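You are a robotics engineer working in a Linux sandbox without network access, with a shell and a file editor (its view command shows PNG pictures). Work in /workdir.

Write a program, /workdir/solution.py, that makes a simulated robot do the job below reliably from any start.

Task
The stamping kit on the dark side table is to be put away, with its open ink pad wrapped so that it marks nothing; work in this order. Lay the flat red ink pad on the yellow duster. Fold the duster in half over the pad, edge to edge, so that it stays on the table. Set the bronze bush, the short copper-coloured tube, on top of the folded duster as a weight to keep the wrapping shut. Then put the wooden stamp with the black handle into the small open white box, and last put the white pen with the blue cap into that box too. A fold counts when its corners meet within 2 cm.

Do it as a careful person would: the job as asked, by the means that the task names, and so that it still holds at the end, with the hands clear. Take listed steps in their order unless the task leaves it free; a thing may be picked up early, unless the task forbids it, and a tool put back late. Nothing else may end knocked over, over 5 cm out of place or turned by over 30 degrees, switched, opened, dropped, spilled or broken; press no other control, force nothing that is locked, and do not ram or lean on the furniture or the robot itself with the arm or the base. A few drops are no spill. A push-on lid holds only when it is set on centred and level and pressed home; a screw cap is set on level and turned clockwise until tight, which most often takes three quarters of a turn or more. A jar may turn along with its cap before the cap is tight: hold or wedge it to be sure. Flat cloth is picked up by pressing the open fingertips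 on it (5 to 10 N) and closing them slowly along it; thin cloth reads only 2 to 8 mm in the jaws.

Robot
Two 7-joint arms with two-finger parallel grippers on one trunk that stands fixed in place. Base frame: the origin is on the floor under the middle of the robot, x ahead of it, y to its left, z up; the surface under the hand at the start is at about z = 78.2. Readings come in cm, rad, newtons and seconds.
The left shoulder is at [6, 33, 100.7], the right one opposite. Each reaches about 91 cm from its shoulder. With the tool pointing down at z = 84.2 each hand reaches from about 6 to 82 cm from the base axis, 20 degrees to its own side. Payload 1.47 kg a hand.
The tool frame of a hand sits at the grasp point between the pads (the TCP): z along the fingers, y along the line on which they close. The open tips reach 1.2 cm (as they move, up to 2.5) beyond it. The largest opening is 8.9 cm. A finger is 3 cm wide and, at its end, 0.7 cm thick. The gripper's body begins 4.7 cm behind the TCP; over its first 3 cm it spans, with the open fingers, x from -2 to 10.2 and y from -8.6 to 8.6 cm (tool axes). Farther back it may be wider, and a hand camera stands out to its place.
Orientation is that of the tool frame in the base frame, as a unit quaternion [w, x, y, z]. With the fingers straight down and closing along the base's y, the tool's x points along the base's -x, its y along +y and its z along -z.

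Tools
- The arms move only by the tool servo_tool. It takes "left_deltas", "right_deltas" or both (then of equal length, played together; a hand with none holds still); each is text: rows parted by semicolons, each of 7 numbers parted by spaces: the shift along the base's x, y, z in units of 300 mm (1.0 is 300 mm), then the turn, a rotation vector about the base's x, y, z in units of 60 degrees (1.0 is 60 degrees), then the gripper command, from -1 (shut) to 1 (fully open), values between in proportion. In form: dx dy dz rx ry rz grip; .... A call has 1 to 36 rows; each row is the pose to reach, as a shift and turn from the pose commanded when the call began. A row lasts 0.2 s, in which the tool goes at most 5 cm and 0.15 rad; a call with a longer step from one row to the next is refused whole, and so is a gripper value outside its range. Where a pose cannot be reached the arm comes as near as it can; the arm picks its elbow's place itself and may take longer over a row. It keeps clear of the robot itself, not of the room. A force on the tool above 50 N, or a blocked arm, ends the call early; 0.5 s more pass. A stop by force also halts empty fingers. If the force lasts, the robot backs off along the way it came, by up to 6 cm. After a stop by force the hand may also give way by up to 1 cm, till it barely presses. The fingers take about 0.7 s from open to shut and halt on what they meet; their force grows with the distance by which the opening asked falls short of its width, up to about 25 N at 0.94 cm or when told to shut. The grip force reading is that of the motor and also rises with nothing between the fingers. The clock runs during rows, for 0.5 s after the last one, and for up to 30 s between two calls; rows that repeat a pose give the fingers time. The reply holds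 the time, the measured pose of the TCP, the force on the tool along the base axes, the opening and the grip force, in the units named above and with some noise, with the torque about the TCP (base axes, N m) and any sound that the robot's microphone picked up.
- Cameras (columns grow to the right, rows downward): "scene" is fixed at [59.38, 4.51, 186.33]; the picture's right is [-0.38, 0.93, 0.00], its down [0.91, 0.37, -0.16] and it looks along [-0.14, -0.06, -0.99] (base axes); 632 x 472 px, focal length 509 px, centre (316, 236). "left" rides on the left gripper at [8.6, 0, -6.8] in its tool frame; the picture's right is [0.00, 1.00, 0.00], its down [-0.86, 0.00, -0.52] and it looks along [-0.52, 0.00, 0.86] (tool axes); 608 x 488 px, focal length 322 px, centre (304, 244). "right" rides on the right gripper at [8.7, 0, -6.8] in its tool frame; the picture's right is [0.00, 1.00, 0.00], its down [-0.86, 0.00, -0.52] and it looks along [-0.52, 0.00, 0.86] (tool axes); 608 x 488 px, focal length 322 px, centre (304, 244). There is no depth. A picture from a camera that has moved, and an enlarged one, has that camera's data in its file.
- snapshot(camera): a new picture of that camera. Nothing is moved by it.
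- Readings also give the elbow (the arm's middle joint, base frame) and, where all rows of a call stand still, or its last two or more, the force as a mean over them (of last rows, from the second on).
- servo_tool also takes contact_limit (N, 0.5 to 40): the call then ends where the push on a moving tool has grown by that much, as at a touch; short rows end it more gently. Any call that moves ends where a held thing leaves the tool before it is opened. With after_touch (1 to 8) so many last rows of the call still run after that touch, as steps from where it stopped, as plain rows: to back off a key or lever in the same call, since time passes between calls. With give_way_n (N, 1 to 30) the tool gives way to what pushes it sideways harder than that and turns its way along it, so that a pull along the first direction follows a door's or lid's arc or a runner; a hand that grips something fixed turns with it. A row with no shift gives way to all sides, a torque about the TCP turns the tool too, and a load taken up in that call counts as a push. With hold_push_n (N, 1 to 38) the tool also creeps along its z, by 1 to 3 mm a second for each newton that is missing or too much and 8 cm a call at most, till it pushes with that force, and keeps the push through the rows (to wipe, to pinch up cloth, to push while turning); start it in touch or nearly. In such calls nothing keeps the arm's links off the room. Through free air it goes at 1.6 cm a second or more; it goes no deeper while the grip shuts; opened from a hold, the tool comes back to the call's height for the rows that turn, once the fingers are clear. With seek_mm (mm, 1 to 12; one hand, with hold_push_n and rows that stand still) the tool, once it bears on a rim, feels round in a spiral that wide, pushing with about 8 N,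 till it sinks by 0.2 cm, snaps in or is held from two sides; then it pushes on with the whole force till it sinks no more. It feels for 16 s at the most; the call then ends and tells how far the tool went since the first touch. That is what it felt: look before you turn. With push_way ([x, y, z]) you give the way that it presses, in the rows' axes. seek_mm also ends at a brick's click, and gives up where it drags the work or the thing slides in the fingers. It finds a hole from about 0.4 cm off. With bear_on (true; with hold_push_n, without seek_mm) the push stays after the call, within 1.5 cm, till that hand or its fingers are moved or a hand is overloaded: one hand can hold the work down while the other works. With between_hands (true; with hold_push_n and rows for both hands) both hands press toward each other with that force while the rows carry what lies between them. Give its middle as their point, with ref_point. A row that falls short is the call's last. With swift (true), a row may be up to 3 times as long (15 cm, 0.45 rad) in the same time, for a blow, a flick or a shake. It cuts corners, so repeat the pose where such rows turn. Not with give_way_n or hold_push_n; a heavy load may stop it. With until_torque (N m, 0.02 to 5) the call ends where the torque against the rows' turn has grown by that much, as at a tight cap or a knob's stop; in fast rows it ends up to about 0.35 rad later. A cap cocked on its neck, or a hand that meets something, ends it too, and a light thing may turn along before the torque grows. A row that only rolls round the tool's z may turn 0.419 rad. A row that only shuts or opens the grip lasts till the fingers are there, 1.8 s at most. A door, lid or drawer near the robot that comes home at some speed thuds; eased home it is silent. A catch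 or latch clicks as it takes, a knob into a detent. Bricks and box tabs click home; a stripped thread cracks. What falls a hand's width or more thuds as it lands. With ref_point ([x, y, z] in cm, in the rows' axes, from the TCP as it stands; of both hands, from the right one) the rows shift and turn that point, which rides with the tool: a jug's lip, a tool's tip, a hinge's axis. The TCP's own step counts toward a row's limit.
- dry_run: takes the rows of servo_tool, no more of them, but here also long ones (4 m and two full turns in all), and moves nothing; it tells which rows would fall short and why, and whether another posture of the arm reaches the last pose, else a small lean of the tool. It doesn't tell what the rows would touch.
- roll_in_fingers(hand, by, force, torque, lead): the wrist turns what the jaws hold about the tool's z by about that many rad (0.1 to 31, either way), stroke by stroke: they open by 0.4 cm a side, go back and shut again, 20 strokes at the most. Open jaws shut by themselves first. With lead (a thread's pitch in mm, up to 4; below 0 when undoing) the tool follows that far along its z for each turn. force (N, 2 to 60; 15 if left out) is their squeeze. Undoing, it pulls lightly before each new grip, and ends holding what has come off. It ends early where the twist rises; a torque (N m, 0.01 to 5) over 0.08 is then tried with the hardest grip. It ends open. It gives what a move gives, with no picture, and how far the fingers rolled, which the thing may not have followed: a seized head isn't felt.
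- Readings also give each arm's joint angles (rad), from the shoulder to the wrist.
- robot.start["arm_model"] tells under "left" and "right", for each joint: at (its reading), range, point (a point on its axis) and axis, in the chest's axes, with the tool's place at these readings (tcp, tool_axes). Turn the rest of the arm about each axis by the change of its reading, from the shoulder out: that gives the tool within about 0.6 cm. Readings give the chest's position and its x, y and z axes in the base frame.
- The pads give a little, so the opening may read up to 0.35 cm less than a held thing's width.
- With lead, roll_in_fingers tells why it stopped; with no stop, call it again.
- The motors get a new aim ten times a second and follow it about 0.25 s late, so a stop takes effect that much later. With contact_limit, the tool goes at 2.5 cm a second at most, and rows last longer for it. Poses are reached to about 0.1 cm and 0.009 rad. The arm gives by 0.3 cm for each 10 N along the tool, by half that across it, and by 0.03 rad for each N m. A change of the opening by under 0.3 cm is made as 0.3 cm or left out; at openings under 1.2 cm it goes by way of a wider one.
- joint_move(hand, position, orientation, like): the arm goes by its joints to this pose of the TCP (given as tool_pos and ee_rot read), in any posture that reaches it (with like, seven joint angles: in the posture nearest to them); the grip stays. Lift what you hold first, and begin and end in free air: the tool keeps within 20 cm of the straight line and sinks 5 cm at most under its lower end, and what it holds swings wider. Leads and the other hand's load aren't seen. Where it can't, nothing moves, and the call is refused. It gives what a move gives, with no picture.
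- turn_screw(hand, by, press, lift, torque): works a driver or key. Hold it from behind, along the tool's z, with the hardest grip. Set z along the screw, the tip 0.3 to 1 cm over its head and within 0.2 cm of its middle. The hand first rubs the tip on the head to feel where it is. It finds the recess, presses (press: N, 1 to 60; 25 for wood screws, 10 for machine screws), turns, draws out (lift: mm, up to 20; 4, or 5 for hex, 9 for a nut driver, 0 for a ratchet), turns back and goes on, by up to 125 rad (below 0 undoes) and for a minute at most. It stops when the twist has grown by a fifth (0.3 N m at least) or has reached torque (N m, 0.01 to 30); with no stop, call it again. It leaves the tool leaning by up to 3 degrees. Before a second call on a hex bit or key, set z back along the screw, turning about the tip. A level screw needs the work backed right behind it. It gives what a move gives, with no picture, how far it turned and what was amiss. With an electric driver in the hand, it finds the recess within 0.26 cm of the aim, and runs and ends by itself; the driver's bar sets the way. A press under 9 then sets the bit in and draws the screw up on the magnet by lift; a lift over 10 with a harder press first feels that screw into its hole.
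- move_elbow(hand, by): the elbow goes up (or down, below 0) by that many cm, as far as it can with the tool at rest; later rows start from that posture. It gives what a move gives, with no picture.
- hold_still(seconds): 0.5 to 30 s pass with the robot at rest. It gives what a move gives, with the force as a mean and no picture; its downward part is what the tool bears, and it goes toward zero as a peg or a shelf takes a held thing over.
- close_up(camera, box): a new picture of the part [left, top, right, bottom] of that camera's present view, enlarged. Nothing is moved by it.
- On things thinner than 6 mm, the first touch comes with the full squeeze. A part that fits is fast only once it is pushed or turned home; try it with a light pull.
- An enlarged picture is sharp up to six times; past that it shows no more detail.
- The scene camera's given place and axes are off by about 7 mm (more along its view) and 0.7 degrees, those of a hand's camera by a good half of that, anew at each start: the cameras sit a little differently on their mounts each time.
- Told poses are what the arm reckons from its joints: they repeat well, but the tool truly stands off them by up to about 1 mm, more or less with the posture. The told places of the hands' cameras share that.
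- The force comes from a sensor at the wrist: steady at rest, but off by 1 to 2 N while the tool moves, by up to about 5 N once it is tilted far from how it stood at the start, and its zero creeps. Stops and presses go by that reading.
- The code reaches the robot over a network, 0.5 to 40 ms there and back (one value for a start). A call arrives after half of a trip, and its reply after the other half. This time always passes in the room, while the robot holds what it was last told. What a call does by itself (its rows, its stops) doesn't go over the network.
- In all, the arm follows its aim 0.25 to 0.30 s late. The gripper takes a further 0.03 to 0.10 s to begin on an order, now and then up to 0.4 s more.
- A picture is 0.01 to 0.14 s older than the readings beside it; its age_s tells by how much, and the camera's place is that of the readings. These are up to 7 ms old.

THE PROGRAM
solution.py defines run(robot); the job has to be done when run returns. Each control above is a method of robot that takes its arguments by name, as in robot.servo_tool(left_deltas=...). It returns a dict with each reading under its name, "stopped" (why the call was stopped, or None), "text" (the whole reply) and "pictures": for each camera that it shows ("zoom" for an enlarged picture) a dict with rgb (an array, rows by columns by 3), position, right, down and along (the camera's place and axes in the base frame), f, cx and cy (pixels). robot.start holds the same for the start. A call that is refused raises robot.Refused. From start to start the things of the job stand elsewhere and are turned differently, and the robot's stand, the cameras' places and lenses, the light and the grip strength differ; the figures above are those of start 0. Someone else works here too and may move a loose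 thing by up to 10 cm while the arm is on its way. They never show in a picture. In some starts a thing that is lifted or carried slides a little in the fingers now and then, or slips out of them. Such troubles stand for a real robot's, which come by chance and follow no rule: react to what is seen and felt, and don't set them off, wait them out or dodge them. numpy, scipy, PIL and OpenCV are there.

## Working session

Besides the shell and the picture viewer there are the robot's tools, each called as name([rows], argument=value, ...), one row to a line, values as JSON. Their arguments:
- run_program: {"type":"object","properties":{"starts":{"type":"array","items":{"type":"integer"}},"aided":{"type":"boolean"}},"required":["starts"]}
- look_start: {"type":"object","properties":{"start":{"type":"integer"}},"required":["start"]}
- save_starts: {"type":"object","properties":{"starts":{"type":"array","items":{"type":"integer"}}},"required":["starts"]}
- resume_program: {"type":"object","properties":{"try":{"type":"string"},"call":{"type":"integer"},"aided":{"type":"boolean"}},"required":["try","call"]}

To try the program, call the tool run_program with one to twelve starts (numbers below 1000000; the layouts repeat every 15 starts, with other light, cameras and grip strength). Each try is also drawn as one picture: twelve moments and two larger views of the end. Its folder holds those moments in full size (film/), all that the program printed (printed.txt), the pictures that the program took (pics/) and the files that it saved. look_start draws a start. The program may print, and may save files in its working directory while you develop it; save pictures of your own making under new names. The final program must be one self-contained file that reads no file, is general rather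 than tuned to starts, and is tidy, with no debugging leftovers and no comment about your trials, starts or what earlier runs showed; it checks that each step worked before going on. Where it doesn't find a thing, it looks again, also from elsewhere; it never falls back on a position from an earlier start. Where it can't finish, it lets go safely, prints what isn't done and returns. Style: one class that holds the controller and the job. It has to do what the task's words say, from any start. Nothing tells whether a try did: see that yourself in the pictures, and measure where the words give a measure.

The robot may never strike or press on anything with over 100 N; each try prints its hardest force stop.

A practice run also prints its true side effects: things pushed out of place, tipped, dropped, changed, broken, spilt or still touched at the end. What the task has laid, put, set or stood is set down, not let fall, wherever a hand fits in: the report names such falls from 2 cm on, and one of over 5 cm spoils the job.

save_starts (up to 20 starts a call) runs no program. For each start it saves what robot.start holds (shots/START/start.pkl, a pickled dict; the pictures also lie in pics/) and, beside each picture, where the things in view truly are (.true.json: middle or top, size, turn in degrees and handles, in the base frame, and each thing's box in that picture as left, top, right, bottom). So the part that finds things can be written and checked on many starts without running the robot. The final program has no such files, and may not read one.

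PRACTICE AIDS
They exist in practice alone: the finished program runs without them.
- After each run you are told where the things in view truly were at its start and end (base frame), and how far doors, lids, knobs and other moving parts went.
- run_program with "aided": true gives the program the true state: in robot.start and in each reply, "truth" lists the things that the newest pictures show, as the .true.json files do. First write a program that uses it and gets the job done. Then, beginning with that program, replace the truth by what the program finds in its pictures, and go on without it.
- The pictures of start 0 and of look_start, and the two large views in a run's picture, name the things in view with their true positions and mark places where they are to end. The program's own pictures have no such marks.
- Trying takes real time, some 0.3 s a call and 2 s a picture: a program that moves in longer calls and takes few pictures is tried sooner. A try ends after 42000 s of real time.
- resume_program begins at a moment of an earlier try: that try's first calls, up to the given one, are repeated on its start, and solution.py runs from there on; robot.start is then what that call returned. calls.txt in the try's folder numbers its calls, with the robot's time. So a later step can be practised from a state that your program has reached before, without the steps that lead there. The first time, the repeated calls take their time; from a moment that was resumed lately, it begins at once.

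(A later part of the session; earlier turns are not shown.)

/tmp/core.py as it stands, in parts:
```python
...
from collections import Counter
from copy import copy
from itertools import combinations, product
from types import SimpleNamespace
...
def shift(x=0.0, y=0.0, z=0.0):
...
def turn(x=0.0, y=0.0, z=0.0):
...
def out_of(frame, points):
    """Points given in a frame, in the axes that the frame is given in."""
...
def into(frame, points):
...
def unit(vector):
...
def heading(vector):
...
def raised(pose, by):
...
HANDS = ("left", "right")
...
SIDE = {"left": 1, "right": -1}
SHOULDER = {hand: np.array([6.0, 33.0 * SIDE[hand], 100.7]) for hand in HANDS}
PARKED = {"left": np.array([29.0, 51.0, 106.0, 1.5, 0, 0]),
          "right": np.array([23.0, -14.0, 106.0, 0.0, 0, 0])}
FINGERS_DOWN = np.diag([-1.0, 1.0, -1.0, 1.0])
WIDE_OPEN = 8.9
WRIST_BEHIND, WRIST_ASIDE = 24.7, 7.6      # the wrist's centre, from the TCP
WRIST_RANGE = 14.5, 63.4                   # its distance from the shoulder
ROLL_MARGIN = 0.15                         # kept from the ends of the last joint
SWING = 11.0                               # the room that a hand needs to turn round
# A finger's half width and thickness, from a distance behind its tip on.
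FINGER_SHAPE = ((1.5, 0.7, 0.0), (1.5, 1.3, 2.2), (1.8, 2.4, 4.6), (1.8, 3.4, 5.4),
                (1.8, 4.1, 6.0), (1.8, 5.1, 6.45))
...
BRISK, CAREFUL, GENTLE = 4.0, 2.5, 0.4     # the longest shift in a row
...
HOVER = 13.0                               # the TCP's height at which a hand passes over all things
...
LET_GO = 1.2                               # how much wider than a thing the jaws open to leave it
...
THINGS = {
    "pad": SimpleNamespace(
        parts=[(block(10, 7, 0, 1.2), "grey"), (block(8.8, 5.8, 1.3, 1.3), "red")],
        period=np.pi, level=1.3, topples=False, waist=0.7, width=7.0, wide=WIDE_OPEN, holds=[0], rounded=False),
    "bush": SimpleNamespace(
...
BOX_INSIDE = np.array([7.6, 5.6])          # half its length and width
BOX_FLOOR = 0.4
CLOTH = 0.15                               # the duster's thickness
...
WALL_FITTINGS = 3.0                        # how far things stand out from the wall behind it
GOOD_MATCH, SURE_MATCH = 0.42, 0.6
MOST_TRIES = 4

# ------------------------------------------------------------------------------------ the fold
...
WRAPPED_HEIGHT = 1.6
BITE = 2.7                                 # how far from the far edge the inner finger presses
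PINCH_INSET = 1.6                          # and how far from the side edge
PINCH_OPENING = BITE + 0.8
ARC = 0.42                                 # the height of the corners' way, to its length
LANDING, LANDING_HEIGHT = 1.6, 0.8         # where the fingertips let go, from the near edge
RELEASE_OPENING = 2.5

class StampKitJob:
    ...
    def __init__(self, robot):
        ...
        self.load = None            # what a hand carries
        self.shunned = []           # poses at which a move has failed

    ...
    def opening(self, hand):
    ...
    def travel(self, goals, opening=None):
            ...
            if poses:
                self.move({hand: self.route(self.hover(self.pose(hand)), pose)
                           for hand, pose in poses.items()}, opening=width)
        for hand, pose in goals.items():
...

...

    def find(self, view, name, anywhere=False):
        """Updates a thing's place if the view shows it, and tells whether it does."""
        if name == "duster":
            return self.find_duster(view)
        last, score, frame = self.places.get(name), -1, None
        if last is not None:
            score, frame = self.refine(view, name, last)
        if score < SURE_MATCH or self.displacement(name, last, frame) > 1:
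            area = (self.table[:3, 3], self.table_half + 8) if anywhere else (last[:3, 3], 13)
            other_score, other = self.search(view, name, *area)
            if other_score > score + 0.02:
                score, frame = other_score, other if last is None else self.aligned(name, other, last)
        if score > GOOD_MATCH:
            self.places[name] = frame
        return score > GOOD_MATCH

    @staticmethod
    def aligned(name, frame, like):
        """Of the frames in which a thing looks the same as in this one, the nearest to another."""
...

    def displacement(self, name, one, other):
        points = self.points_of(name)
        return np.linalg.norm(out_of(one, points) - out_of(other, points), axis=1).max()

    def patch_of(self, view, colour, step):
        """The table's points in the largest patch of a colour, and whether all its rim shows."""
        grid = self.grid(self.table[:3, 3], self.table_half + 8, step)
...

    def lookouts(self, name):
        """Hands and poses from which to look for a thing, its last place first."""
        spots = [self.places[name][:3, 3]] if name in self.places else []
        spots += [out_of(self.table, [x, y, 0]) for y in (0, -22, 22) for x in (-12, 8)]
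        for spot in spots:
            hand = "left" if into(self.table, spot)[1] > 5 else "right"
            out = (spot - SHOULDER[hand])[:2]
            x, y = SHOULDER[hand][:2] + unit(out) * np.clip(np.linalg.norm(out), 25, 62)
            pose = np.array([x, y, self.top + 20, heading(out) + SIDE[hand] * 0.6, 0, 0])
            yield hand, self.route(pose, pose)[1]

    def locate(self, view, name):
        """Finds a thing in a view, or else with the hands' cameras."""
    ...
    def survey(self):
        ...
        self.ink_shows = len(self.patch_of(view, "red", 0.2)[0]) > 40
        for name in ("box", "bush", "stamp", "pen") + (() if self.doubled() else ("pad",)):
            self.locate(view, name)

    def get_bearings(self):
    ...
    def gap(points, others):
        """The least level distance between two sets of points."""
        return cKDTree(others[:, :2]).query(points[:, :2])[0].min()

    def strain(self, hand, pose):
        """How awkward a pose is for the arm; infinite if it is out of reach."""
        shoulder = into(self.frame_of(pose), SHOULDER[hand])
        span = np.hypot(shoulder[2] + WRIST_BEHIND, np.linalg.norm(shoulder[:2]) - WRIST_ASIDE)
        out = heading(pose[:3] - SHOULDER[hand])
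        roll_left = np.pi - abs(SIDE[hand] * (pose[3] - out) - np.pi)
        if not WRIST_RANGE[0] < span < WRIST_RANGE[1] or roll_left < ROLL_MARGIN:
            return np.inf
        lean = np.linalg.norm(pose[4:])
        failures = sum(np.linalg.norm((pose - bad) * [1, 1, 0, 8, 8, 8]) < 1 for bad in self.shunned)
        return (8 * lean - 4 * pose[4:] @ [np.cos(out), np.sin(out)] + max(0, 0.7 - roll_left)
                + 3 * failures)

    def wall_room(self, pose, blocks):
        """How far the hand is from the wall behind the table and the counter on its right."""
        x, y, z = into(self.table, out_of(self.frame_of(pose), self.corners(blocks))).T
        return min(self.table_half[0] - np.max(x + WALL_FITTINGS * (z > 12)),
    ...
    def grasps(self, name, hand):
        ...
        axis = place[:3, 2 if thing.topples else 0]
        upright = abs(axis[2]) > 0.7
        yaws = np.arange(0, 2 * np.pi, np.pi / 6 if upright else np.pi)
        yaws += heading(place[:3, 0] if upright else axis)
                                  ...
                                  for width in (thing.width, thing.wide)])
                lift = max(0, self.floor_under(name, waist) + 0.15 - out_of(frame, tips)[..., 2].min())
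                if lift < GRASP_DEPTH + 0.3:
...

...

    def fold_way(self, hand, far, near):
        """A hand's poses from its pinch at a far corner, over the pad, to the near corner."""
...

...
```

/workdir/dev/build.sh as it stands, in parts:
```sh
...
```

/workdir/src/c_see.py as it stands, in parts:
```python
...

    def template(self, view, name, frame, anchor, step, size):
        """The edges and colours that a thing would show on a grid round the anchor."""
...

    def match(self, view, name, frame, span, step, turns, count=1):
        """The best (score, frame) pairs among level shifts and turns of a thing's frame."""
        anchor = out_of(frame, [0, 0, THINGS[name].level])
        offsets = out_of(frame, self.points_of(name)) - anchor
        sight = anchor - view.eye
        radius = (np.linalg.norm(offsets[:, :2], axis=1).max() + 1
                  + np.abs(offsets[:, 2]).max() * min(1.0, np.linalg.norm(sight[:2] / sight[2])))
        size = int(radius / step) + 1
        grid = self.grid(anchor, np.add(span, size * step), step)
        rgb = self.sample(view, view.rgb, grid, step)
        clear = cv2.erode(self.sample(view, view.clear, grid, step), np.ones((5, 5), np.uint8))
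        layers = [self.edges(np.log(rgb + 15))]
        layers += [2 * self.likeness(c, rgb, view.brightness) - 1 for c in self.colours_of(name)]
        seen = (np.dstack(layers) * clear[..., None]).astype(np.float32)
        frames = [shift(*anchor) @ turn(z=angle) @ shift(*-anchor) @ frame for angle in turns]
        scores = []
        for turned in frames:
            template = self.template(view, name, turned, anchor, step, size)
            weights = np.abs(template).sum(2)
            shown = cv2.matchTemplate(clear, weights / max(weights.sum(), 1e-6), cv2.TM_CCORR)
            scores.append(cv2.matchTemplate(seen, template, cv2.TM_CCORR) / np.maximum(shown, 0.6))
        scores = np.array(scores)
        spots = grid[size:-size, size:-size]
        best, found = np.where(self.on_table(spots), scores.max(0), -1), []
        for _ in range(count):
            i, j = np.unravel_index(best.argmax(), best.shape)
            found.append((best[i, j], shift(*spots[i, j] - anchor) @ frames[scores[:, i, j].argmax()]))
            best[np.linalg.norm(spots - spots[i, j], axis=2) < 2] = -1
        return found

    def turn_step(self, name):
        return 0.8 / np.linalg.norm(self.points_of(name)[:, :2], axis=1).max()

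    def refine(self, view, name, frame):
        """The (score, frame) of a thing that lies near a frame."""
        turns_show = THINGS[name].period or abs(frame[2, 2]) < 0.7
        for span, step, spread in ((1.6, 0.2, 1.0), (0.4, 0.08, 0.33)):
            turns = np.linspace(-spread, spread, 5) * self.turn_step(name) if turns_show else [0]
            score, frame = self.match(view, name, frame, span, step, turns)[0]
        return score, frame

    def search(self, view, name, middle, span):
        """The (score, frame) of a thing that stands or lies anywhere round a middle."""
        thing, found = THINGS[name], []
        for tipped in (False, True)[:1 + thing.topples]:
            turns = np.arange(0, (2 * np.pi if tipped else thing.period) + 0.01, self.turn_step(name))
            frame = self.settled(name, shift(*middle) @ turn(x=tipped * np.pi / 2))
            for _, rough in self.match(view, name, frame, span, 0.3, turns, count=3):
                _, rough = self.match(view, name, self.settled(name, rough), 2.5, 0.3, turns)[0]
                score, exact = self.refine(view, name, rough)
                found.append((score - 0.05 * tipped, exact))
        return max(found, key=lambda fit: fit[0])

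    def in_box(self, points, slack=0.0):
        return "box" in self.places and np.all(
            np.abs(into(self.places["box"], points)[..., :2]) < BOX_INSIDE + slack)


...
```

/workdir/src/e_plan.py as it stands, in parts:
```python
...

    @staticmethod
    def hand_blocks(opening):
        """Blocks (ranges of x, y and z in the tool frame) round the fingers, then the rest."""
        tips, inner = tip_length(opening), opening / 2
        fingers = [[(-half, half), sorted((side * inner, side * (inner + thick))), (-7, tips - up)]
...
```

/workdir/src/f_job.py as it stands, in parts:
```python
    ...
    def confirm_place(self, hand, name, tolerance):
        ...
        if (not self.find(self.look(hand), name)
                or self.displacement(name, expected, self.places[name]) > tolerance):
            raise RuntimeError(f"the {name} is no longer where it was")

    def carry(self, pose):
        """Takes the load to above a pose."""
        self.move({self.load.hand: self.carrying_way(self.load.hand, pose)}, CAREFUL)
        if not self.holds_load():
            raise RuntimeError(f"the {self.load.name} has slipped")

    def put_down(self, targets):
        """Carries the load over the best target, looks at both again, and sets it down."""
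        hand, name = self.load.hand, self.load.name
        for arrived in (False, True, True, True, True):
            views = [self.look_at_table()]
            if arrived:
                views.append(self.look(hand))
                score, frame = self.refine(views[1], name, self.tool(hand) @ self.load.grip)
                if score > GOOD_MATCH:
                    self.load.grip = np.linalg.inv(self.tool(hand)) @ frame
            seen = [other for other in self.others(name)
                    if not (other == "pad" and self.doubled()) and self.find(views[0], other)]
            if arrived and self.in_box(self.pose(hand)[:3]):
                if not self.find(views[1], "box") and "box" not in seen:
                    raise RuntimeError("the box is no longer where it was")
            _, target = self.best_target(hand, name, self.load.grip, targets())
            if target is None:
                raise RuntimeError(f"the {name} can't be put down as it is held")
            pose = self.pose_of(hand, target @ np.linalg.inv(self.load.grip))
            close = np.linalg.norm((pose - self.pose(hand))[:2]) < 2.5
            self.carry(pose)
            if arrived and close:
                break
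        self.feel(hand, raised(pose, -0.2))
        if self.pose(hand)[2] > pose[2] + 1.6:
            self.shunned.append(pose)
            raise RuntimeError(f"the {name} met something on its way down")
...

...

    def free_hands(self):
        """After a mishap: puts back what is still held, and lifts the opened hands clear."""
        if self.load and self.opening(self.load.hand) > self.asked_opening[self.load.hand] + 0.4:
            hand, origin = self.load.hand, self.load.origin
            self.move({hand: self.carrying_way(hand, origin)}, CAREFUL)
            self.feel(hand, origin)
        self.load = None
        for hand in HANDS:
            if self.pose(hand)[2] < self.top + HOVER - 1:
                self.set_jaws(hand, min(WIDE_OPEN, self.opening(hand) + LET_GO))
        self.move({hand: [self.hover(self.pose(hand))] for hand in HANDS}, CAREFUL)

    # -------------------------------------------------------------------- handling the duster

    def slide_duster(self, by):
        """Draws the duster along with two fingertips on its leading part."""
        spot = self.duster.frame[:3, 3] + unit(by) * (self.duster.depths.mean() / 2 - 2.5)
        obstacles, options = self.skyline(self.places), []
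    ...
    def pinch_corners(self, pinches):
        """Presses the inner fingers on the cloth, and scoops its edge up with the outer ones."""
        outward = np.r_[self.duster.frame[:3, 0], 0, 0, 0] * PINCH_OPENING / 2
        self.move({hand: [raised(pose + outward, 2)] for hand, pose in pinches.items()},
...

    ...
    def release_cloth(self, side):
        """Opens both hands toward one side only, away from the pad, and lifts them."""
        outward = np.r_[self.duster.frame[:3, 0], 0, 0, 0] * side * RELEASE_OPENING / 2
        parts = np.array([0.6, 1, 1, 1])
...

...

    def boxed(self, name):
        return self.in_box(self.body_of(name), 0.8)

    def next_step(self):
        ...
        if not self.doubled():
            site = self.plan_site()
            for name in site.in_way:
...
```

```bash
cd /workdir && cat >> dev/rec.py <<'E'
def true_frame(d,n):
    t=d['truth'][N[n]]; return shift(*t['centre'][:2],t['foot_top_z'][0])@turn(z=np.radians(t['yaw']+(90 if n=='box' else 0)))
def draw(J,v,im,n,F,col):
    for P,_ in THINGS[n].parts: cv2.polylines(im,[cv2.convexHull(J.pixels(v,out_of(F,P)).round().astype(np.int32))],True,col,1)
def one(run,n): return next(d for d in recs(run) if d['n']==n)
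E
cat > /tmp/v.py <<'E'
import sys; sys.path.insert(0,'dev')
from rec import *
ims=[];lab=[]
for s,n,name in [(10,117,'box'),(12,86,'box'),(24,82,'box'),(12,25,'pad'),(24,101,'box'),(4,77,'box')]:
    d=one(f'009_start{s}',n); J,v=load(d); im=(255*(v.rgb[...,::-1]/255.)**.7).astype(np.uint8).copy(); im[v.clear==0,0]=160
    sc,F=J.search(v,name,J.places[name][:3,3],13); draw(J,v,im,name,F,(0,0,255)); draw(J,v,im,name,true_frame(d,name),(0,255,0)); ims.append(im); lab.append(f'{s} {n} {sc:.2f}')
mont(ims,3,'/tmp/m.png',.8,lab)
E
python3 /tmp/v.py; grep -B8 -A3 "search 25 left" runs/009_start12/log.txt | cut -c1-100; grep -B8 -m1 "Trying" runs/009_start24/log.txt | cut -c1-100
```

```text
  CLOTH seen L [21.7  2.1  0. ] R [21.7  2.1  0. ] gap 21.80 21.80 top 0.1
STEP 20 50.2 lay the pad on the duster cpu 0.0
  grasp pad ('left', array([42.03, 22.19, 80.96,  0.5 ,  0.  ,  0.  ])) cpu 0.0
      . 21 54.0 l [42.04 22.14 13.04] w 8.88 F [-0.3, 0.3, -0.1] el [4.81, 36.91, 130.19] q7 -2.243 
    refine 22 left pad 0.79 err [ 0.03 -0.01  0.03] -0 tilt 0
      . 23 55.7 l [42.02 22.22  5.97] w 8.88 F [-0.2, 0.1, 0.1] el [8.11, 34.11, 130.38] q7 -2.276 
      . 24 58.4 l [42.04 22.17  2.02] w 8.88 F [-0.3, 0.3, 0.0] el [10.62, 31.81, 130.1] q7 -2.337 
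    refine 25 left pad -0.16 err [11.61 -4.69  0.03] -2 tilt 0
    search 25 left pad 0.49 err [0.45 2.01 0.03] 90 tilt 0
Trying to lay the pad on the duster: the pad is no longer where it was
      . 26 60.0 l [42.04 22.17  2.03] w 8.88 F [-0.4, 0.2, -0.1] el [10.59, 31.92, 130.11] q7 -2.337
      . 27 61.8 l [41.98 22.2  12.99] w 8.88 F [-0.3, 0.4, 0.0] el [4.7, 36.71, 130.2] q7 -2.244 
STEP 13 28.6 lay the pad on the duster cpu 0.0
  grasp pad ('left', array([28.42, 19.67, 80.6 ,  1.64,  0.  ,  0.  ])) cpu 0.0
      . 14 37.8 l [28.42 19.65 12.98] w 8.9 F [0.2, 0.0, -0.2] el [-0.9, 49.19, 124.7] q7 -0.644 
    refine 15 left pad 0.71 err [ 0.02 -0.11  0.07] -0 tilt 0
      . 16 39.5 l [28.43 19.63  5.96] w 8.9 F [0.1, 0.2, -0.1] el [1.52, 46.21, 126.98] q7 -0.642 
      . 17 42.3 l [28.45 19.54  2.07] w 8.9 F [0.1, 0.0, -0.1] el [3.9, 42.8, 128.71] q7 -0.654 
    refine 18 left pad -0.28 err [ -1.5  -10.13   0.07] -3 tilt 0
    search 18 left pad 0.57 err [ 0.02 -0.13  0.07] -0 tilt 0
Trying to lay the pad on the duster: the pad is no longer where it was
```

View /tmp/m.png

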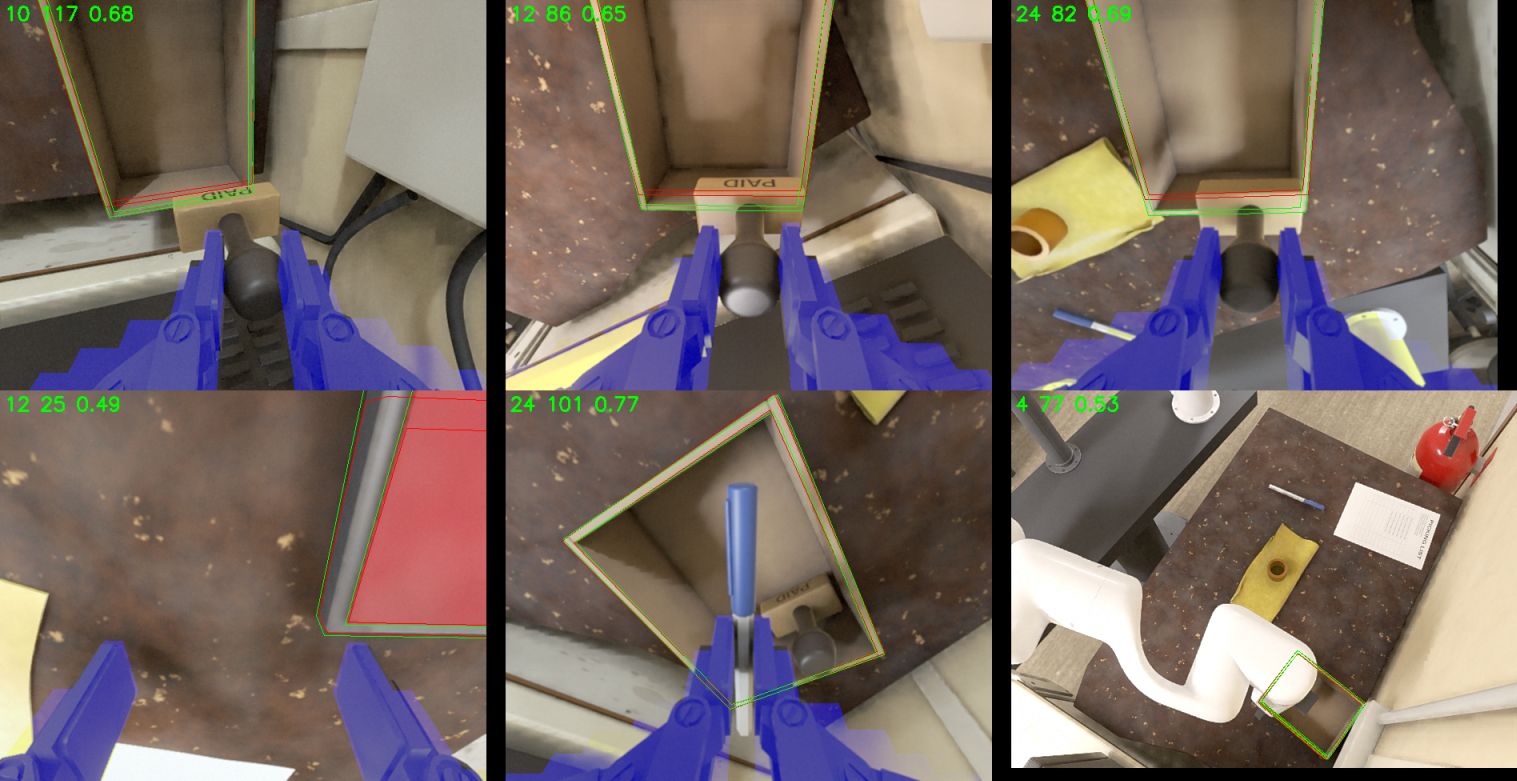

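```bash
cd /workdir && python3 - <<'E'
import sys; sys.path.insert(0,'dev')
from ed import *
# --- masks
method('prepare','''
    def hide(self, view, frame, parts):
        """Marks the pixels that convex parts in a frame cover as not clear."""
        for points in parts:
            outline = self.pixels(view, out_of(frame, points)).astype(np.int32)
            cv2.fillConvexPoly(view.clear, cv2.convexHull(outline), 0)

    def prepare(self, view):
        """Adds to a view which pixels the hands leave clear, and how bright the table is."""
        view.clear = np.ones(view.rgb.shape[:2], np.uint8)
        for hand in HANDS:
            blocks = self.corners(self.hand_blocks(self.opening(hand)))
            if view.camera == "scene":
                self.hide(view, self.tool(hand), blocks)
            elif view.camera == hand:
                self.hide(view, self.tool(hand), blocks[:2 * len(FINGER_SHAPE)])
        red, green, _ = view.rgb[::4, ::4].reshape(-1, 3).T + 4.0
        brown = (green < 0.82 * red) & (green > 0.6 * red) & (red < 140)
        view.brightness = np.median(red[brown]) if brown.any() else np.median(red)
        return view
''')
# --- what shows of a thing in the box
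sub('''    @staticmethod
    def colours_of(name):
        return sorted({colour for _, colour in THINGS[name].parts if colour})
''','''    @staticmethod
    def colours_of(parts):
        return sorted({colour for _, colour in parts if colour})
''')
method('template','''
    def template(self, view, parts, frame, anchor, step, size):
        """The edges and colours that a thing's parts would show on a grid round the anchor."""
        labels = np.zeros((2 * size + 1,) * 2, np.uint8)
        colours = [None] + self.colours_of(parts)
        for points, colour in parts:
            rays = out_of(frame, points) - view.eye
            flat = view.eye + rays * (anchor[2] - view.eye[2]) / rays[:, 2:]
            outline = np.round(16 * ((flat - anchor)[:, 1::-1] / step + size)).astype(np.int32)
            cv2.fillConvexPoly(labels, cv2.convexHull(outline), 1 + colours.index(colour), shift=4)
        edges = self.edges(labels * np.float32(0.5))
        areas = np.dstack([labels == label for label in range(2, len(colours) + 1)])
        return np.float32(np.dstack([
            0.6 * edges / max(np.linalg.norm(edges, axis=2).sum(), 1),
            0.4 * areas / np.maximum(areas.sum((0, 1)), 1) / areas.shape[2]]))
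''')
method('match','''
    def match(self, view, name, frame, span, step, turns, count=1):
        """The best (score, frame) pairs among level shifts and turns of a thing's frame."""
        boxed = self.boxed(name, frame)
        parts = THINGS[name].parts[-1:] if boxed else THINGS[name].parts
        points = out_of(frame, np.vstack([points for points, _ in parts]))
        anchor = points.mean(0) if boxed else out_of(frame, [0, 0, THINGS[name].level])
        offsets, sight = points - anchor, anchor - view.eye
        radius = (np.linalg.norm(offsets[:, :2], axis=1).max() + 1
                  + np.abs(offsets[:, 2]).max() * min(1.0, np.linalg.norm(sight[:2] / sight[2])))
        size = int(radius / step) + 1
        grid = self.grid(anchor, np.add(span, size * step), step)
        rgb = self.sample(view, view.rgb, grid, step)
        clear = cv2.erode(self.sample(view, view.clear, grid, step), np.ones((5, 5), np.uint8))
        layers = [self.edges(np.log(rgb + 15))] + [
            2 * self.likeness(colour, rgb, view.brightness) - 1 for colour in self.colours_of(parts)]
        seen = np.float32(np.dstack(layers) * clear[..., None])
        frames = [turn(z=angle) @ shift(*-anchor) @ frame for angle in turns]
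        scores = []
        for turned in frames:
            template = self.template(view, parts, shift(*anchor) @ turned, anchor, step, size)
            weights = np.abs(template).sum(2)
            shown = cv2.matchTemplate(clear, weights / max(weights.sum(), 1e-6), cv2.TM_CCORR)
            scores.append(cv2.matchTemplate(seen, template, cv2.TM_CCORR) / np.maximum(shown, 0.6))
        spots, scores, found = grid[size:-size, size:-size], np.array(scores), []
        possible = self.on_table(spots) & ((self.in_box(spots) & (name != "box")) == boxed)
        best = np.where(possible, scores.max(0), -1)
        for _ in range(count):
            i, j = np.unravel_index(best.argmax(), best.shape)
            found.append((best[i, j], shift(*spots[i, j]) @ frames[scores[:, i, j].argmax()]))
            best[np.linalg.norm(spots - spots[i, j], axis=2) < 2] = -1
        return found
''')
method('refine','''
    def refine(self, view, name, frame):
        """The (score, frame) of a thing that lies near a frame."""
        upright = abs(frame[2, 2]) > 0.7 and THINGS[name].topples
        looks_round = upright and (self.boxed(name, frame) or not THINGS[name].period)
        for span, step, spread in ((1.6, 0.2, 1.0), (0.4, 0.08, 0.33)):
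            turns = [0] if looks_round else np.linspace(-spread, spread, 5) * self.turn_step(name)
            score, frame = self.match(view, name, frame, span, step, turns)[0]
        return score, frame
''')
method('search','''
    def search(self, view, name, middle, span):
        """The (score, frame) of a thing that stands or lies anywhere round a middle, or boxed."""
        thing, found = THINGS[name], []
        areas = [(self.beside_box(middle), span)]
        if name in ("stamp", "pen"):
            areas.append((self.places["box"][:3, 3], BOX_INSIDE.max() + 6))
        for (middle, span), tipped in product(areas, (False, True)[:1 + thing.topples]):
            turns = np.arange(0, 2 * np.pi if tipped else thing.period + 0.01, self.turn_step(name))
            frame = self.settled(name, shift(*middle) @ turn(x=tipped * np.pi / 2))
            for _, rough in self.match(view, name, frame, span, 0.3, turns, count=3):
                _, rough = self.match(view, name, self.settled(name, rough), 2.5, 0.3, turns)[0]
                score, exact = self.refine(view, name, rough)
                found.append((score - 0.08 * tipped, exact))
        return max(found, key=lambda fit: fit[0])
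''')
method('in_box','''
    def in_box(self, points):
        """Which of the points lie over the box's floor."""
        if "box" not in self.places:
            return np.zeros(np.shape(points)[:-1], bool)
        return np.all(np.abs(into(self.places["box"], points)[..., :2]) < BOX_INSIDE, -1)

    def boxed(self, name, frame):
        return bool(name != "box" and self.in_box(frame[:3, 3]) and frame[2, 3] < self.top + 4)
''')
E
echo
```

```text
(no output)
```

```bash
cd /workdir && grep -n "def " src/c_see.py | tr -s ' ' | cut -c1-90 | tail -22 && sed -n '/def refine/,$p' src/c_see.py
```

```text
57: def look(self, camera):
61: def look_closely(self, points):
73: def speckle_pairs(self, views, search):
104: def calibrate(self, shots, search, felt_top=None):
106: def views_with(values):
111: def misfit(values):
124: def measure_table(self, view):
145: def on_table(self, points, margin=0.0):
151: def largest(mask):
156: def likeness(colour, rgb, brightness):
177: def edges(image):
185: def colours_of(parts):
189: def points_of(name):
192: def template(self, view, parts, frame, anchor, step, size):
207: def match(self, view, name, frame, span, step, turns, count=1):
239: def turn_step(self, name):
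242: def refine(self, view, name, frame):
251: def search(self, view, name, middle, span):
266: def in_box(self, points):
272: def boxed(self, name, frame):
275: def floor_under(self, name, spot):
283: def settled(self, name, frame):
    def refine(self, view, name, frame):
        """The (score, frame) of a thing that lies near a frame."""
        upright = abs(frame[2, 2]) > 0.7 and THINGS[name].topples
        looks_round = upright and (self.boxed(name, frame) or not THINGS[name].period)
        for span, step, spread in ((1.6, 0.2, 1.0), (0.4, 0.08, 0.33)):
            turns = [0] if looks_round else np.linspace(-spread, spread, 5) * self.turn_step(name)
            score, frame = self.match(view, name, frame, span, step, turns)[0]
        return score, frame

    def search(self, view, name, middle, span):
        """The (score, frame) of a thing that stands or lies anywhere round a middle, or boxed."""
        thing, found = THINGS[name], []
        areas = [(self.beside_box(middle), span)]
        if name in ("stamp", "pen"):
            areas.append((self.places["box"][:3, 3], BOX_INSIDE.max() + 6))
        for (middle, span), tipped in product(areas, (False, True)[:1 + thing.topples]):
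            turns = np.arange(0, 2 * np.pi if tipped else thing.period + 0.01, self.turn_step(name))
            frame = self.settled(name, shift(*middle) @ turn(x=tipped * np.pi / 2))
            for _, rough in self.match(view, name, frame, span, 0.3, turns, count=3):
                _, rough = self.match(view, name, self.settled(name, rough), 2.5, 0.3, turns)[0]
                score, exact = self.refine(view, name, rough)
                found.append((score - 0.08 * tipped, exact))
        return max(found, key=lambda fit: fit[0])

    def in_box(self, points):
        """Which of the points lie over the box's floor."""
        if "box" not in self.places:
            return np.zeros(np.shape(points)[:-1], bool)
        return np.all(np.abs(into(self.places["box"], points)[..., :2]) < BOX_INSIDE, -1)

    def boxed(self, name, frame):
        return bool(name != "box" and self.in_box(frame[:3, 3]) and frame[2, 3] < self.top + 4)

    def floor_under(self, name, spot):
        """The height of what a thing would stand on at a spot."""
        if name != "box" and self.in_box(spot):
            return self.top + BOX_FLOOR
        if name != "box" and self.doubled() and np.all(np.abs(into(self.duster.frame, spot)[:2]) < 4):
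            return self.top + WRAPPED_HEIGHT
        return self.top

    def settled(self, name, frame):
        """A thing's frame, lowered or raised till the thing rests on what is under it."""
        foot = out_of(frame, self.points_of(name))[:, 2].min()
        return shift(z=self.floor_under(name, frame[:3, 3]) - foot) @ frame
```

```bash
cd /workdir && python3 - <<'E'
import sys; sys.path.insert(0,'dev')
from ed import *
method('search','''
    def search(self, view, name, middle, span):
        """The (score, frame) of a thing anywhere round a middle, or in the box or on its rim."""
        thing, found = THINGS[name], []
        areas = [(middle, span, 0)]
        if name in FOR_THE_BOX:
            areas += [(self.places["box"][:3, 3], 13, height) for height in (BOX_FLOOR, BOX_HEIGHT)]
        for (middle, span, height), tipped in product(areas, (False, True)[:1 + thing.topples]):
            turns = np.arange(0, 2 * np.pi if tipped else thing.period + 0.01, self.turn_step(name))
            frame = self.settled(name, shift(*middle) @ turn(x=tipped * np.pi / 2), height)
            for _, rough in self.match(view, name, frame, span, 0.3, turns, 1 if height else 3):
                rough = self.settled(name, rough, height or self.floor_under(name, rough))
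                _, rough = self.match(view, name, rough, 2.5, 0.3, turns)[0]
                score, exact = self.refine(view, name, rough)
                found.append((score - 0.08 * tipped, exact))
        return max(found, key=lambda fit: fit[0])
''')
method('boxed','''
    def foot_height(self, name, frame):
        return out_of(frame, self.points_of(name))[:, 2].min() - self.top

    def on_box(self, name, frame):
        """Whether a thing rests on the box's floor or rim."""
        middle = out_of(frame, self.points_of(name).mean(0))
        return bool(name != "box" and self.in_box(middle) and self.foot_height(name, frame) > 0.2)

    def boxed(self, name, frame):
        return self.on_box(name, frame) and self.foot_height(name, frame) < BOX_HEIGHT / 2
''')
method('floor_under','''
    def floor_under(self, name, frame):
        """How far above the table a thing would rest at a frame."""
        if name == "box":
            return 0.0
        if self.in_box(frame[:3, 3]):
            return BOX_FLOOR
        along, across, _ = np.abs(into(self.duster.frame, frame[:3, 3]))
        if along > self.duster.depths.mean() / 2 or across > self.duster.widths.mean() / 2:
            return 0.0
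        return WRAPPED_HEIGHT if self.doubled() and across < 5 else CLOTH
''')
method('settled','''
    def settled(self, name, frame, height):
        """A thing's frame, lowered or raised till its foot is that far above the table."""
        return shift(z=height - self.foot_height(name, frame)) @ frame
''')
sub('''        possible = self.on_table(spots) & ((self.in_box(spots) & (name != "box")) == boxed)
''','''        over_box = self.in_box(spots) & (name != "box")
        possible = self.on_table(spots) & (over_box == self.on_box(name, frame))
''')
sub('''        boxed = self.boxed(name, frame)
        parts =''','''        boxed = self.boxed(name, frame)     # in the box's shade only the last part stands out
        parts =''')
sub("BOX_FLOOR = 0.4","BOX_FLOOR, BOX_HEIGHT = 0.4, 7.0\nFOR_THE_BOX = (\"stamp\", \"pen\")")
sub("lift = max(0, self.floor_under(name, waist) + 0.15 - out_of(frame, tips)[..., 2].min())","lift = max(0, foot + 0.17 - out_of(frame, tips)[..., 2].min())")
sub('''        upright = abs(axis[2]) > 0.7
''','''        upright, foot = abs(axis[2]) > 0.7, self.body_of(name)[:, 2].min()
''')
method('find','''
    def find(self, view, name, anywhere=False):
        """Updates a thing's place if the view shows it, and tells whether it does."""
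        if name == "duster":
            return self.find_duster(view)
        last, score, frame = self.places.get(name), -1, None
        if last is not None:
            score, frame = self.refine(view, name, last)
        if score < SURE_MATCH or self.displacement(name, last, frame) > 1:
            area = (self.table[:3, 3], self.table_half + 8) if anywhere else (last[:3, 3], 13)
            other_score, other = self.search(view, name, *area)
            if other_score > max(score + 0.03, NEW_MATCH):
                score = other_score
                frame = other if last is None else self.aligned(name, other, last)
        if score > GOOD_MATCH:
            self.places[name] = frame
        return score > GOOD_MATCH
''')
sub("GOOD_MATCH, SURE_MATCH = 0.42, 0.6\nMOST_TRIES = 4\n","""GOOD_MATCH = 0.4                           # the score that confirms a thing at its last place
NEW_MATCH = 0.48                           # the score that finds it at a new one
SURE_MATCH = 0.6                           # the score above which no other place is tried
MOST_TRIES, MOST_MISHAPS = 6, 16
GOALS = ("lay the pad on the duster", "fold the duster over the pad",
         "set the bush on the duster", "put the stamp into the box", "put the pen into the box")
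""")
method('lookouts','''
    def lookouts(self, name):
        """Hands and poses from which to look down for a thing, over its last place first."""
        spots = [self.places[known][:3, 3] for known in (name, "box") if known in self.places]
        spots += [out_of(self.table, [x, y, 0]) for y in (0, -24, 24) for x in (-10, 12)]
        for spot in spots:
            hand = "left" if into(self.table, spot)[1] > 5 else "right"
            out = (spot - SHOULDER[hand])[:2]
            x, y = SHOULDER[hand][:2] + unit(out) * np.clip(np.linalg.norm(out) - 4, 30, 70)
            pose = np.r_[x, y, self.top + 17, heading(out) + SIDE[hand] * np.pi, 0.35 * unit(out)]
            yield hand, self.off_the_walls(pose)
''')
method('route','''
    def off_the_walls(self, pose):
        """The nearest pose at which the hand and the arm have room to turn."""
        spot = into(self.table, pose[:3])
        spot[0] = min(spot[0], self.table_half[0] - SWING)
        spot[1] = max(spot[1], SWING - self.table_half[1])
        return np.r_[out_of(self.table, spot), pose[3:]]

    def route(self, start, end):
        """A way between two poses on which the wrist turns only well away from the walls."""
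        if np.linalg.norm((end - start)[3:]) < 0.15:
            return [start, start, end, end]
        return [start, self.off_the_walls(start), self.off_the_walls(end), end]

    def tuck_elbow(self):
        """Lifts the right elbow back over its arm if it has swung out toward the counter."""
        out = heading(self.pose("right")[:3] - SHOULDER["right"])
        if into(shift(*SHOULDER["right"]) @ turn(z=out), self.state["right_elbow"])[1] < -3:
            self.state.update(self.robot.move_elbow(hand="right", by=10))

    def follow(self, routes, step=BRISK, opening=None):
        """Moves hands along their routes, minding the elbow before the last leg."""
        self.move({hand: route[:-1] for hand, route in routes.items()}, step, opening)
        if "right" in routes:
            self.tuck_elbow()
        self.move({hand: route[-1:] for hand, route in routes.items()}, step)
''')
sub('''                self.move({hand: self.route(self.hover(self.pose(hand)), pose)
                           for hand, pose in poses.items()}, opening=width)''','''                self.follow({hand: self.route(self.hover(self.pose(hand)), pose)
                             for hand, pose in poses.items()}, opening=width)''')
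sub("SWING = 11.0 ","SWING = 14.0 ")
sub("np.array([23.0, -14.0, 106.0, 0.0, 0, 0])","np.array([22.0, -21.0, 109.0, -0.2, 0, 0])")
method('strain','''
    def strain(self, hand, pose):
        """How awkward a pose is for the arm; infinite if it is out of reach."""
        wrist = self.frame_of(pose) @ shift(z=-WRIST_BEHIND)
        shoulder = into(wrist, SHOULDER[hand])
        span = np.hypot(shoulder[2], np.linalg.norm(shoulder[:2]) - WRIST_ASIDE)
        out = heading(pose[:3] - SHOULDER[hand])
        roll_left = np.pi - abs(SIDE[hand] * (pose[3] - out) - np.pi)
        if not WRIST_RANGE[0] < span < WRIST_RANGE[1] or roll_left < ROLL_MARGIN:
            return np.inf
        leaning = 8 * np.linalg.norm(pose[4:]) - 4 * pose[4:] @ [np.cos(out), np.sin(out)]
        from_counter = self.table_half[1] + into(self.table, wrist[:3, 3])[1]
        failures = sum(np.linalg.norm((pose - bad) * [1, 1, 0, 8, 8, 8]) < 1 for bad in self.shunned)
        return (leaning + max(0, 0.7 - roll_left) + 0.6 * max(0, FOREARM_ROOM - from_counter)
                + 3 * failures)
''')
sub("# A finger's half","FOREARM_ROOM = 11.0                        # and that the forearm likes beside the wrist\n# A finger's half")
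method('carry','''
    def carry(self, pose):
        """Takes the load to above a pose."""
        self.follow({self.load.hand: self.carrying_way(self.load.hand, pose)}, CAREFUL)
        if not self.holds_load():
            raise RuntimeError(f"the {self.load.name} has slipped")

    def look_around_load(self):
        """Updates the other things' places, and gives the names of those that were seen."""
        view = self.look_at_table()
        self.hide(view, self.tool(self.load.hand) @ self.load.grip, [self.points_of(self.load.name)])
        return [name for name in self.in_sight() if name != self.load.name and self.find(view, name)]

    def look_over_target(self):
        """Sees how the load sits in the fingers by now, and whether the box is still under it."""
        hand, name = self.load.hand, self.load.name
        seen, view = self.look_around_load(), self.look(hand)
        score, frame = self.refine(view, name, self.tool(hand) @ self.load.grip)
        if score > NEW_MATCH:
            self.load.grip = np.linalg.inv(self.tool(hand)) @ frame
        if self.in_box(frame[:3, 3]):
            self.hide(view, frame, [points for points, _ in THINGS[name].parts])
            if not self.find(view, "box") and "box" not in seen:
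                raise RuntimeError("the box is no longer where it was")

    def aim(self, targets):
        """The hand's pose for the best of the targets, as the load is held now."""
        _, target = self.best_target(self.load.hand, self.load.name, self.load.grip, targets)
        if target is None:
            raise RuntimeError(f"the {self.load.name} can't be put down as it is held")
        return self.pose_of(self.load.hand, target @ np.linalg.inv(self.load.grip))
''')
method('put_down','''
    def put_down(self, targets):
        """Carries the load over the best target, looks at both again, and sets it down."""
        hand, name = self.load.hand, self.load.name
        self.look_around_load()
        self.carry(self.aim(targets()))
        for _ in range(3):
            self.look_over_target()
            before, held = self.pose(hand), self.tool(hand) @ self.load.grip
            pose = self.aim([(penalty + 0.5 * self.displacement(name, held, target), target)
                             for penalty, target in targets()])
            self.carry(pose)
            if np.linalg.norm((pose - before)[:2]) < 2.5:
                break
        self.feel(hand, raised(pose, -0.25))
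        held = self.tool(hand) @ self.load.grip
        if self.pose(hand)[2] > pose[2] + 1.6 and not (name == "pen" and self.boxed(name, held)):
            self.shunned.append(pose)
            raise RuntimeError(f"the {name} met something on its way down")
        self.places[name] = self.settled(name, held, self.floor_under(name, held))
        self.let_go()
''')
method('displacement','''
    def displacement(self, name, one, other):
        """How far apart a thing's points are in two frames, seen from above."""
        points = self.points_of(name)
        return np.linalg.norm((out_of(one, points) - out_of(other, points))[:, :2], axis=1).max()
''')
method('free_hands','''
    def free_hands(self):
        """After a mishap: puts back what is still held, and lifts the opened hands clear."""
        if self.load and self.opening(self.load.hand) > self.asked_opening[self.load.hand] + 0.4:
            hand, origin = self.load.hand, self.load.origin
            try:
                self.follow({hand: self.carrying_way(hand, origin)}, CAREFUL)
            except RuntimeError:
                origin = raised(self.pose(hand), origin[2] - self.pose(hand)[2])
            self.load = None
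            self.feel(hand, origin)
        self.load = None
        for hand in HANDS:
            if self.pose(hand)[2] < self.top + HOVER - 1:
                self.set_jaws(hand, min(WIDE_OPEN, self.opening(hand) + LET_GO))
                self.move({hand: [self.hover(self.pose(hand))]}, CAREFUL)
''')
method('plan_site','''
    def fold_sweep(self, by):
        """The (pose, blocks) of the hands in a fold of the shifted duster; None if out of reach."""
        sweep = []
        for hand, corners in zip(HANDS, self.duster.corners):
            way = self.fold_way(hand, *corners + by)
            pinch = way[0] + self.along_fold(PINCH_OPENING / 2)
            release = way[-1] - self.along_fold(RELEASE_OPENING / 2)
            if self.strain(hand, raised(pinch, 2)) == np.inf:
                return None
            sweep += [(pinch, self.hand_blocks(PINCH_OPENING)),
                      (release, self.hand_blocks(RELEASE_OPENING))]
            sweep += [(pose, self.hand_blocks(0.5)) for pose in way[::3]]
        return sweep

    def plan_site(self):
        """Where the duster can be folded with the least ado: its shift, and what is in the way."""
        tops = {name: self.skyline([name]) for name in self.places}
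        away = self.duster.frame[:3, 0]
        shifts = [self.duster.frame[:3, :2] @ step
                  for step in product(np.arange(-18, 4, 1.5), np.arange(-9, 10, 1.5))]
        best, least = None, np.inf
        for by in sorted(shifts, key=np.linalg.norm):
            length = np.linalg.norm(by)
            if length >= least:
                break
            spare = 1.2 if length else 0.05 if self.pad_laid() else 0.4
            sweep = self.fold_sweep(by + spare * away) and self.fold_sweep(by)
            if not sweep or min(self.wall_room(*stage) for stage in sweep) < spare - 0.5:
                continue
            cloth = np.vstack([self.duster.points + part * by for part in (0.3, 0.65, 1)])
            in_way = [name for name, points in tops.items() if (length or name != "pad") and min(
                self.gap(points, cloth),
                *(self.clearance(self.frame_of(pose), blocks, points) for pose, blocks in sweep)
            ) < spare]
            hemmed_in = length and (self.gap(cloth, self.paper) < 0.6
                                    or not self.on_table(cloth, 2).all())
            ado = length + 6 * len(in_way)
            if "box" not in in_way and not hemmed_in and ado < least:
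                best, least = SimpleNamespace(shift=by, in_way=in_way, cloth=cloth), ado
        if best is None:
            raise RuntimeError("there is no room to fold the duster")
        return best
''')
sub('''    def fold_way(self''','''    def along_fold(self, distance):
        """The change of a pose that takes it toward the duster's far edge."""
        return np.r_[distance * self.duster.frame[:3, 0], 0, 0, 0]

    def fold_way(self''')
sub("outward = np.r_[self.duster.frame[:3, 0], 0, 0, 0] * PINCH_OPENING / 2","outward = self.along_fold(PINCH_OPENING / 2)")
sub("outward = np.r_[self.duster.frame[:3, 0], 0, 0, 0] * side * RELEASE_OPENING / 2","outward = self.along_fold(side * RELEASE_OPENING / 2)")
sub("return cKDTree(others[:, :2]).query(points[:, :2])[0].min()","return cKDTree(others[:, :2]).query(points[:, :2])[0].min(initial=np.inf)")
sub("BITE = 2.7 ","BITE = 2.3 "); sub("= 1.6, 0.8  ","= 1.2, 0.8  "); sub("RELEASE_OPENING = 2.5","RELEASE_OPENING = 2.0")
s=open('src/f_job.py').read(); a=s.index('    def boxed(self, name):')
open('src/f_job.py','w').write(s[:a]+'''    def wrapped(self):
        half = self.duster.widths.mean() / 2
        return (not self.ink_shows and self.duster.depths.max() < half + 0.5
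                and np.ptp(self.duster.widths) < 2.5)

    def goals_left(self):
        reached = [self.pad_laid() if not self.doubled() else True, self.wrapped(),
                   self.doubled() and self.weighted(),
                   *(self.boxed(name, self.places[name]) for name in FOR_THE_BOX)]
        return [goal for goal, done in zip(GOALS, reached) if not done]

    def next_step(self):
        """The title and the action of what is to be done now."""
        if not self.doubled():
            site = self.plan_site()
            if site.in_way:
                name = site.in_way[0]
                spots = partial(self.free_spots, name, site.cloth, self.places[name][:3, 3])
                return f"move the {name} aside", partial(self.transfer, name, spots)
            if site.shift.any():
                return "draw the duster clear", partial(self.slide_duster, site.shift)
        actions = (partial(self.transfer, "pad", self.pad_targets), self.fold_duster,
                   partial(self.transfer, "bush", self.bush_targets),
                   partial(self.transfer, "stamp", self.stamp_targets),
                   partial(self.transfer, "pen", self.pen_targets))
        return self.undone[0], actions[GOALS.index(self.undone[0])]

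    def run(self):
        """Looks, does the first thing that is still to be done, and looks again."""
        tries, mishaps = Counter(), 0
        while mishaps < MOST_MISHAPS:
            title = "see what is to be done"
            try:
                self.free_hands()
                if self.duster is None:
                    self.get_bearings()
                self.survey()
                self.undone = self.goals_left()
                if not self.undone:
                    print("The job is done.")
                    return
                title, action = self.next_step()
                tries[title] += 1
                if tries[title] > MOST_TRIES:
                    break
                action()
            except (RuntimeError, self.robot.Refused) as mishap:
                print(f"Trying to {title}: {mishap}")
                mishaps += 1
        with suppress(RuntimeError, self.robot.Refused):
            self.free_hands()
        print("Not done:", "; ".join(self.undone))


def run(robot):
    StampKitJob(robot).run()
''')
sub("from copy import copy\n","from contextlib import suppress\nfrom copy import copy\nfrom functools import partial\n")
sub('''        for name in ("box", "bush", "stamp", "pen") + (() if self.doubled() else ("pad",)):
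            self.locate(view, name)
''','''        for name in self.in_sight():
            self.locate(view, name)

    def in_sight(self):
        return ("box", "bush", "stamp", "pen") + (() if self.doubled() else ("pad",))
''')
sub('''        self.shunned = []  ''','''        self.ink_shows = True
        self.undone = list(GOALS)
        self.shunned = []  ''')
E
dev/build.sh dev
cat > dev/tfind.py <<'E'
# offline: refine at truth and blind search in recorded pictures
from rec import *
import time,collections
R=collections.defaultdict(list); seen=Counter()
for d in recs(sys.argv[1]):
    if 'pen' not in d['job']['places'] or d['job']['load']: continue
    J,v=load(d)
    for n in sys.argv[2].split(','):
        T=true_frame(d,n); px=J.pixels(v,T[:3,3]+[0,0,2]).astype(int)
        if not(30<px[0]<570 and 30<px[1]<440 and v.clear[px[1],px[0]]): continue
        k=(n,d['cam']=='scene',round(J.floor_under(n,T),1)); seen[d['run'],k]+=1
        if seen[d['run'],k]>1: continue
        t=time.time(); sc,F=J.search(v,n,J.table[:3,3],J.table_half+8); t=time.time()-t
        R[k].append(f"{J.refine(v,n,T)[0]:.2f}/{sc:.2f}:{np.linalg.norm(F[:3,3]-T[:3,3]):.1f}{'T' if F[2,2]<.7 else ''}")
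        if n in FOR_THE_BOX and k[2]!=.4 and k[1]:
            fs=max(J.refine(v,n,J.match(v,n,J.settled(n,J.places['box']@turn(x=a),h),13,.3,np.arange(0,6.3,.3))[0][1])[0]-.08*(a>0) for a in (0,1.5708) for h in (.4,7)); R[n,'false in box'].append(f'{fs:.2f} ({t:.1f}s)')
for k in sorted(R,key=str): print(k,*R[k])
E
python3 dev/tfind.py '009*' stamp,pen,bush
```

```text
1319 solution.py
('bush', False, 0.0) 0.82/0.83:0.3 0.77/0.76:0.3 0.80/0.80:0.1 0.87/0.85:0.1 0.76/0.77:0.1 0.82/0.82:0.1
('bush', False, 1.6) 0.76/0.72:0.4 0.77/0.74:0.2 0.77/0.74:0.2 0.72/0.71:0.2
('bush', True, 0.0) 0.73/0.73:0.4 0.76/0.76:0.2 0.83/0.83:0.1 0.75/0.75:0.0 0.84/0.83:0.2 0.70/0.69:0.2
('bush', True, 1.6) 0.59/0.59:0.2 0.61/0.62:0.3 0.59/0.58:0.2 0.49/0.49:0.2 0.68/0.67:0.2 0.64/0.64:0.2
('pen', 'false in box') -0.06 (1.8s) -0.04 (1.8s) 0.13 (1.8s) 0.06 (1.8s) 0.05 (1.9s) 0.00 (1.9s)
('pen', False, 0.0) 0.89/0.87:0.3 0.90/0.90:0.2 0.83/0.83:0.2 0.93/0.93:0.0 0.89/0.88:0.1 0.93/0.93:0.1
('pen', True, 0.0) 0.89/0.89:0.4 0.89/0.89:0.2 0.89/0.89:0.1 0.88/0.90:0.0 0.88/0.88:0.1 0.91/0.90:0.2
('pen', True, 0.4) 0.72/0.73:0.2
('stamp', 'false in box') 0.18 (1.7s) 0.24 (1.7s) 0.45 (1.6s) 0.29 (1.6s) 0.19 (1.6s) 0.25 (1.6s)
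('stamp', False, 0.0) 0.72/0.72:0.1 0.55/0.37:2.3T 0.39/0.40:0.1 0.66/0.66:0.1 0.45/0.41:16.2T 0.63/0.42:2.1T
('stamp', False, 0.4) 0.67/0.67:0.1 0.37/0.37:0.1 0.48/0.46:0.2 0.59/0.58:0.2
('stamp', True, 0.0) 0.67/0.67:0.3 0.62/0.62:0.2 0.77/0.77:0.1 0.64/0.63:0.2 0.64/0.64:0.1 0.65/0.65:0.2
('stamp', True, 0.4) 0.62/0.63:0.4 0.55/0.56:0.1 0.59/0.60:0.1 0.63/0.64:0.2 0.62/0.61:0.2
```

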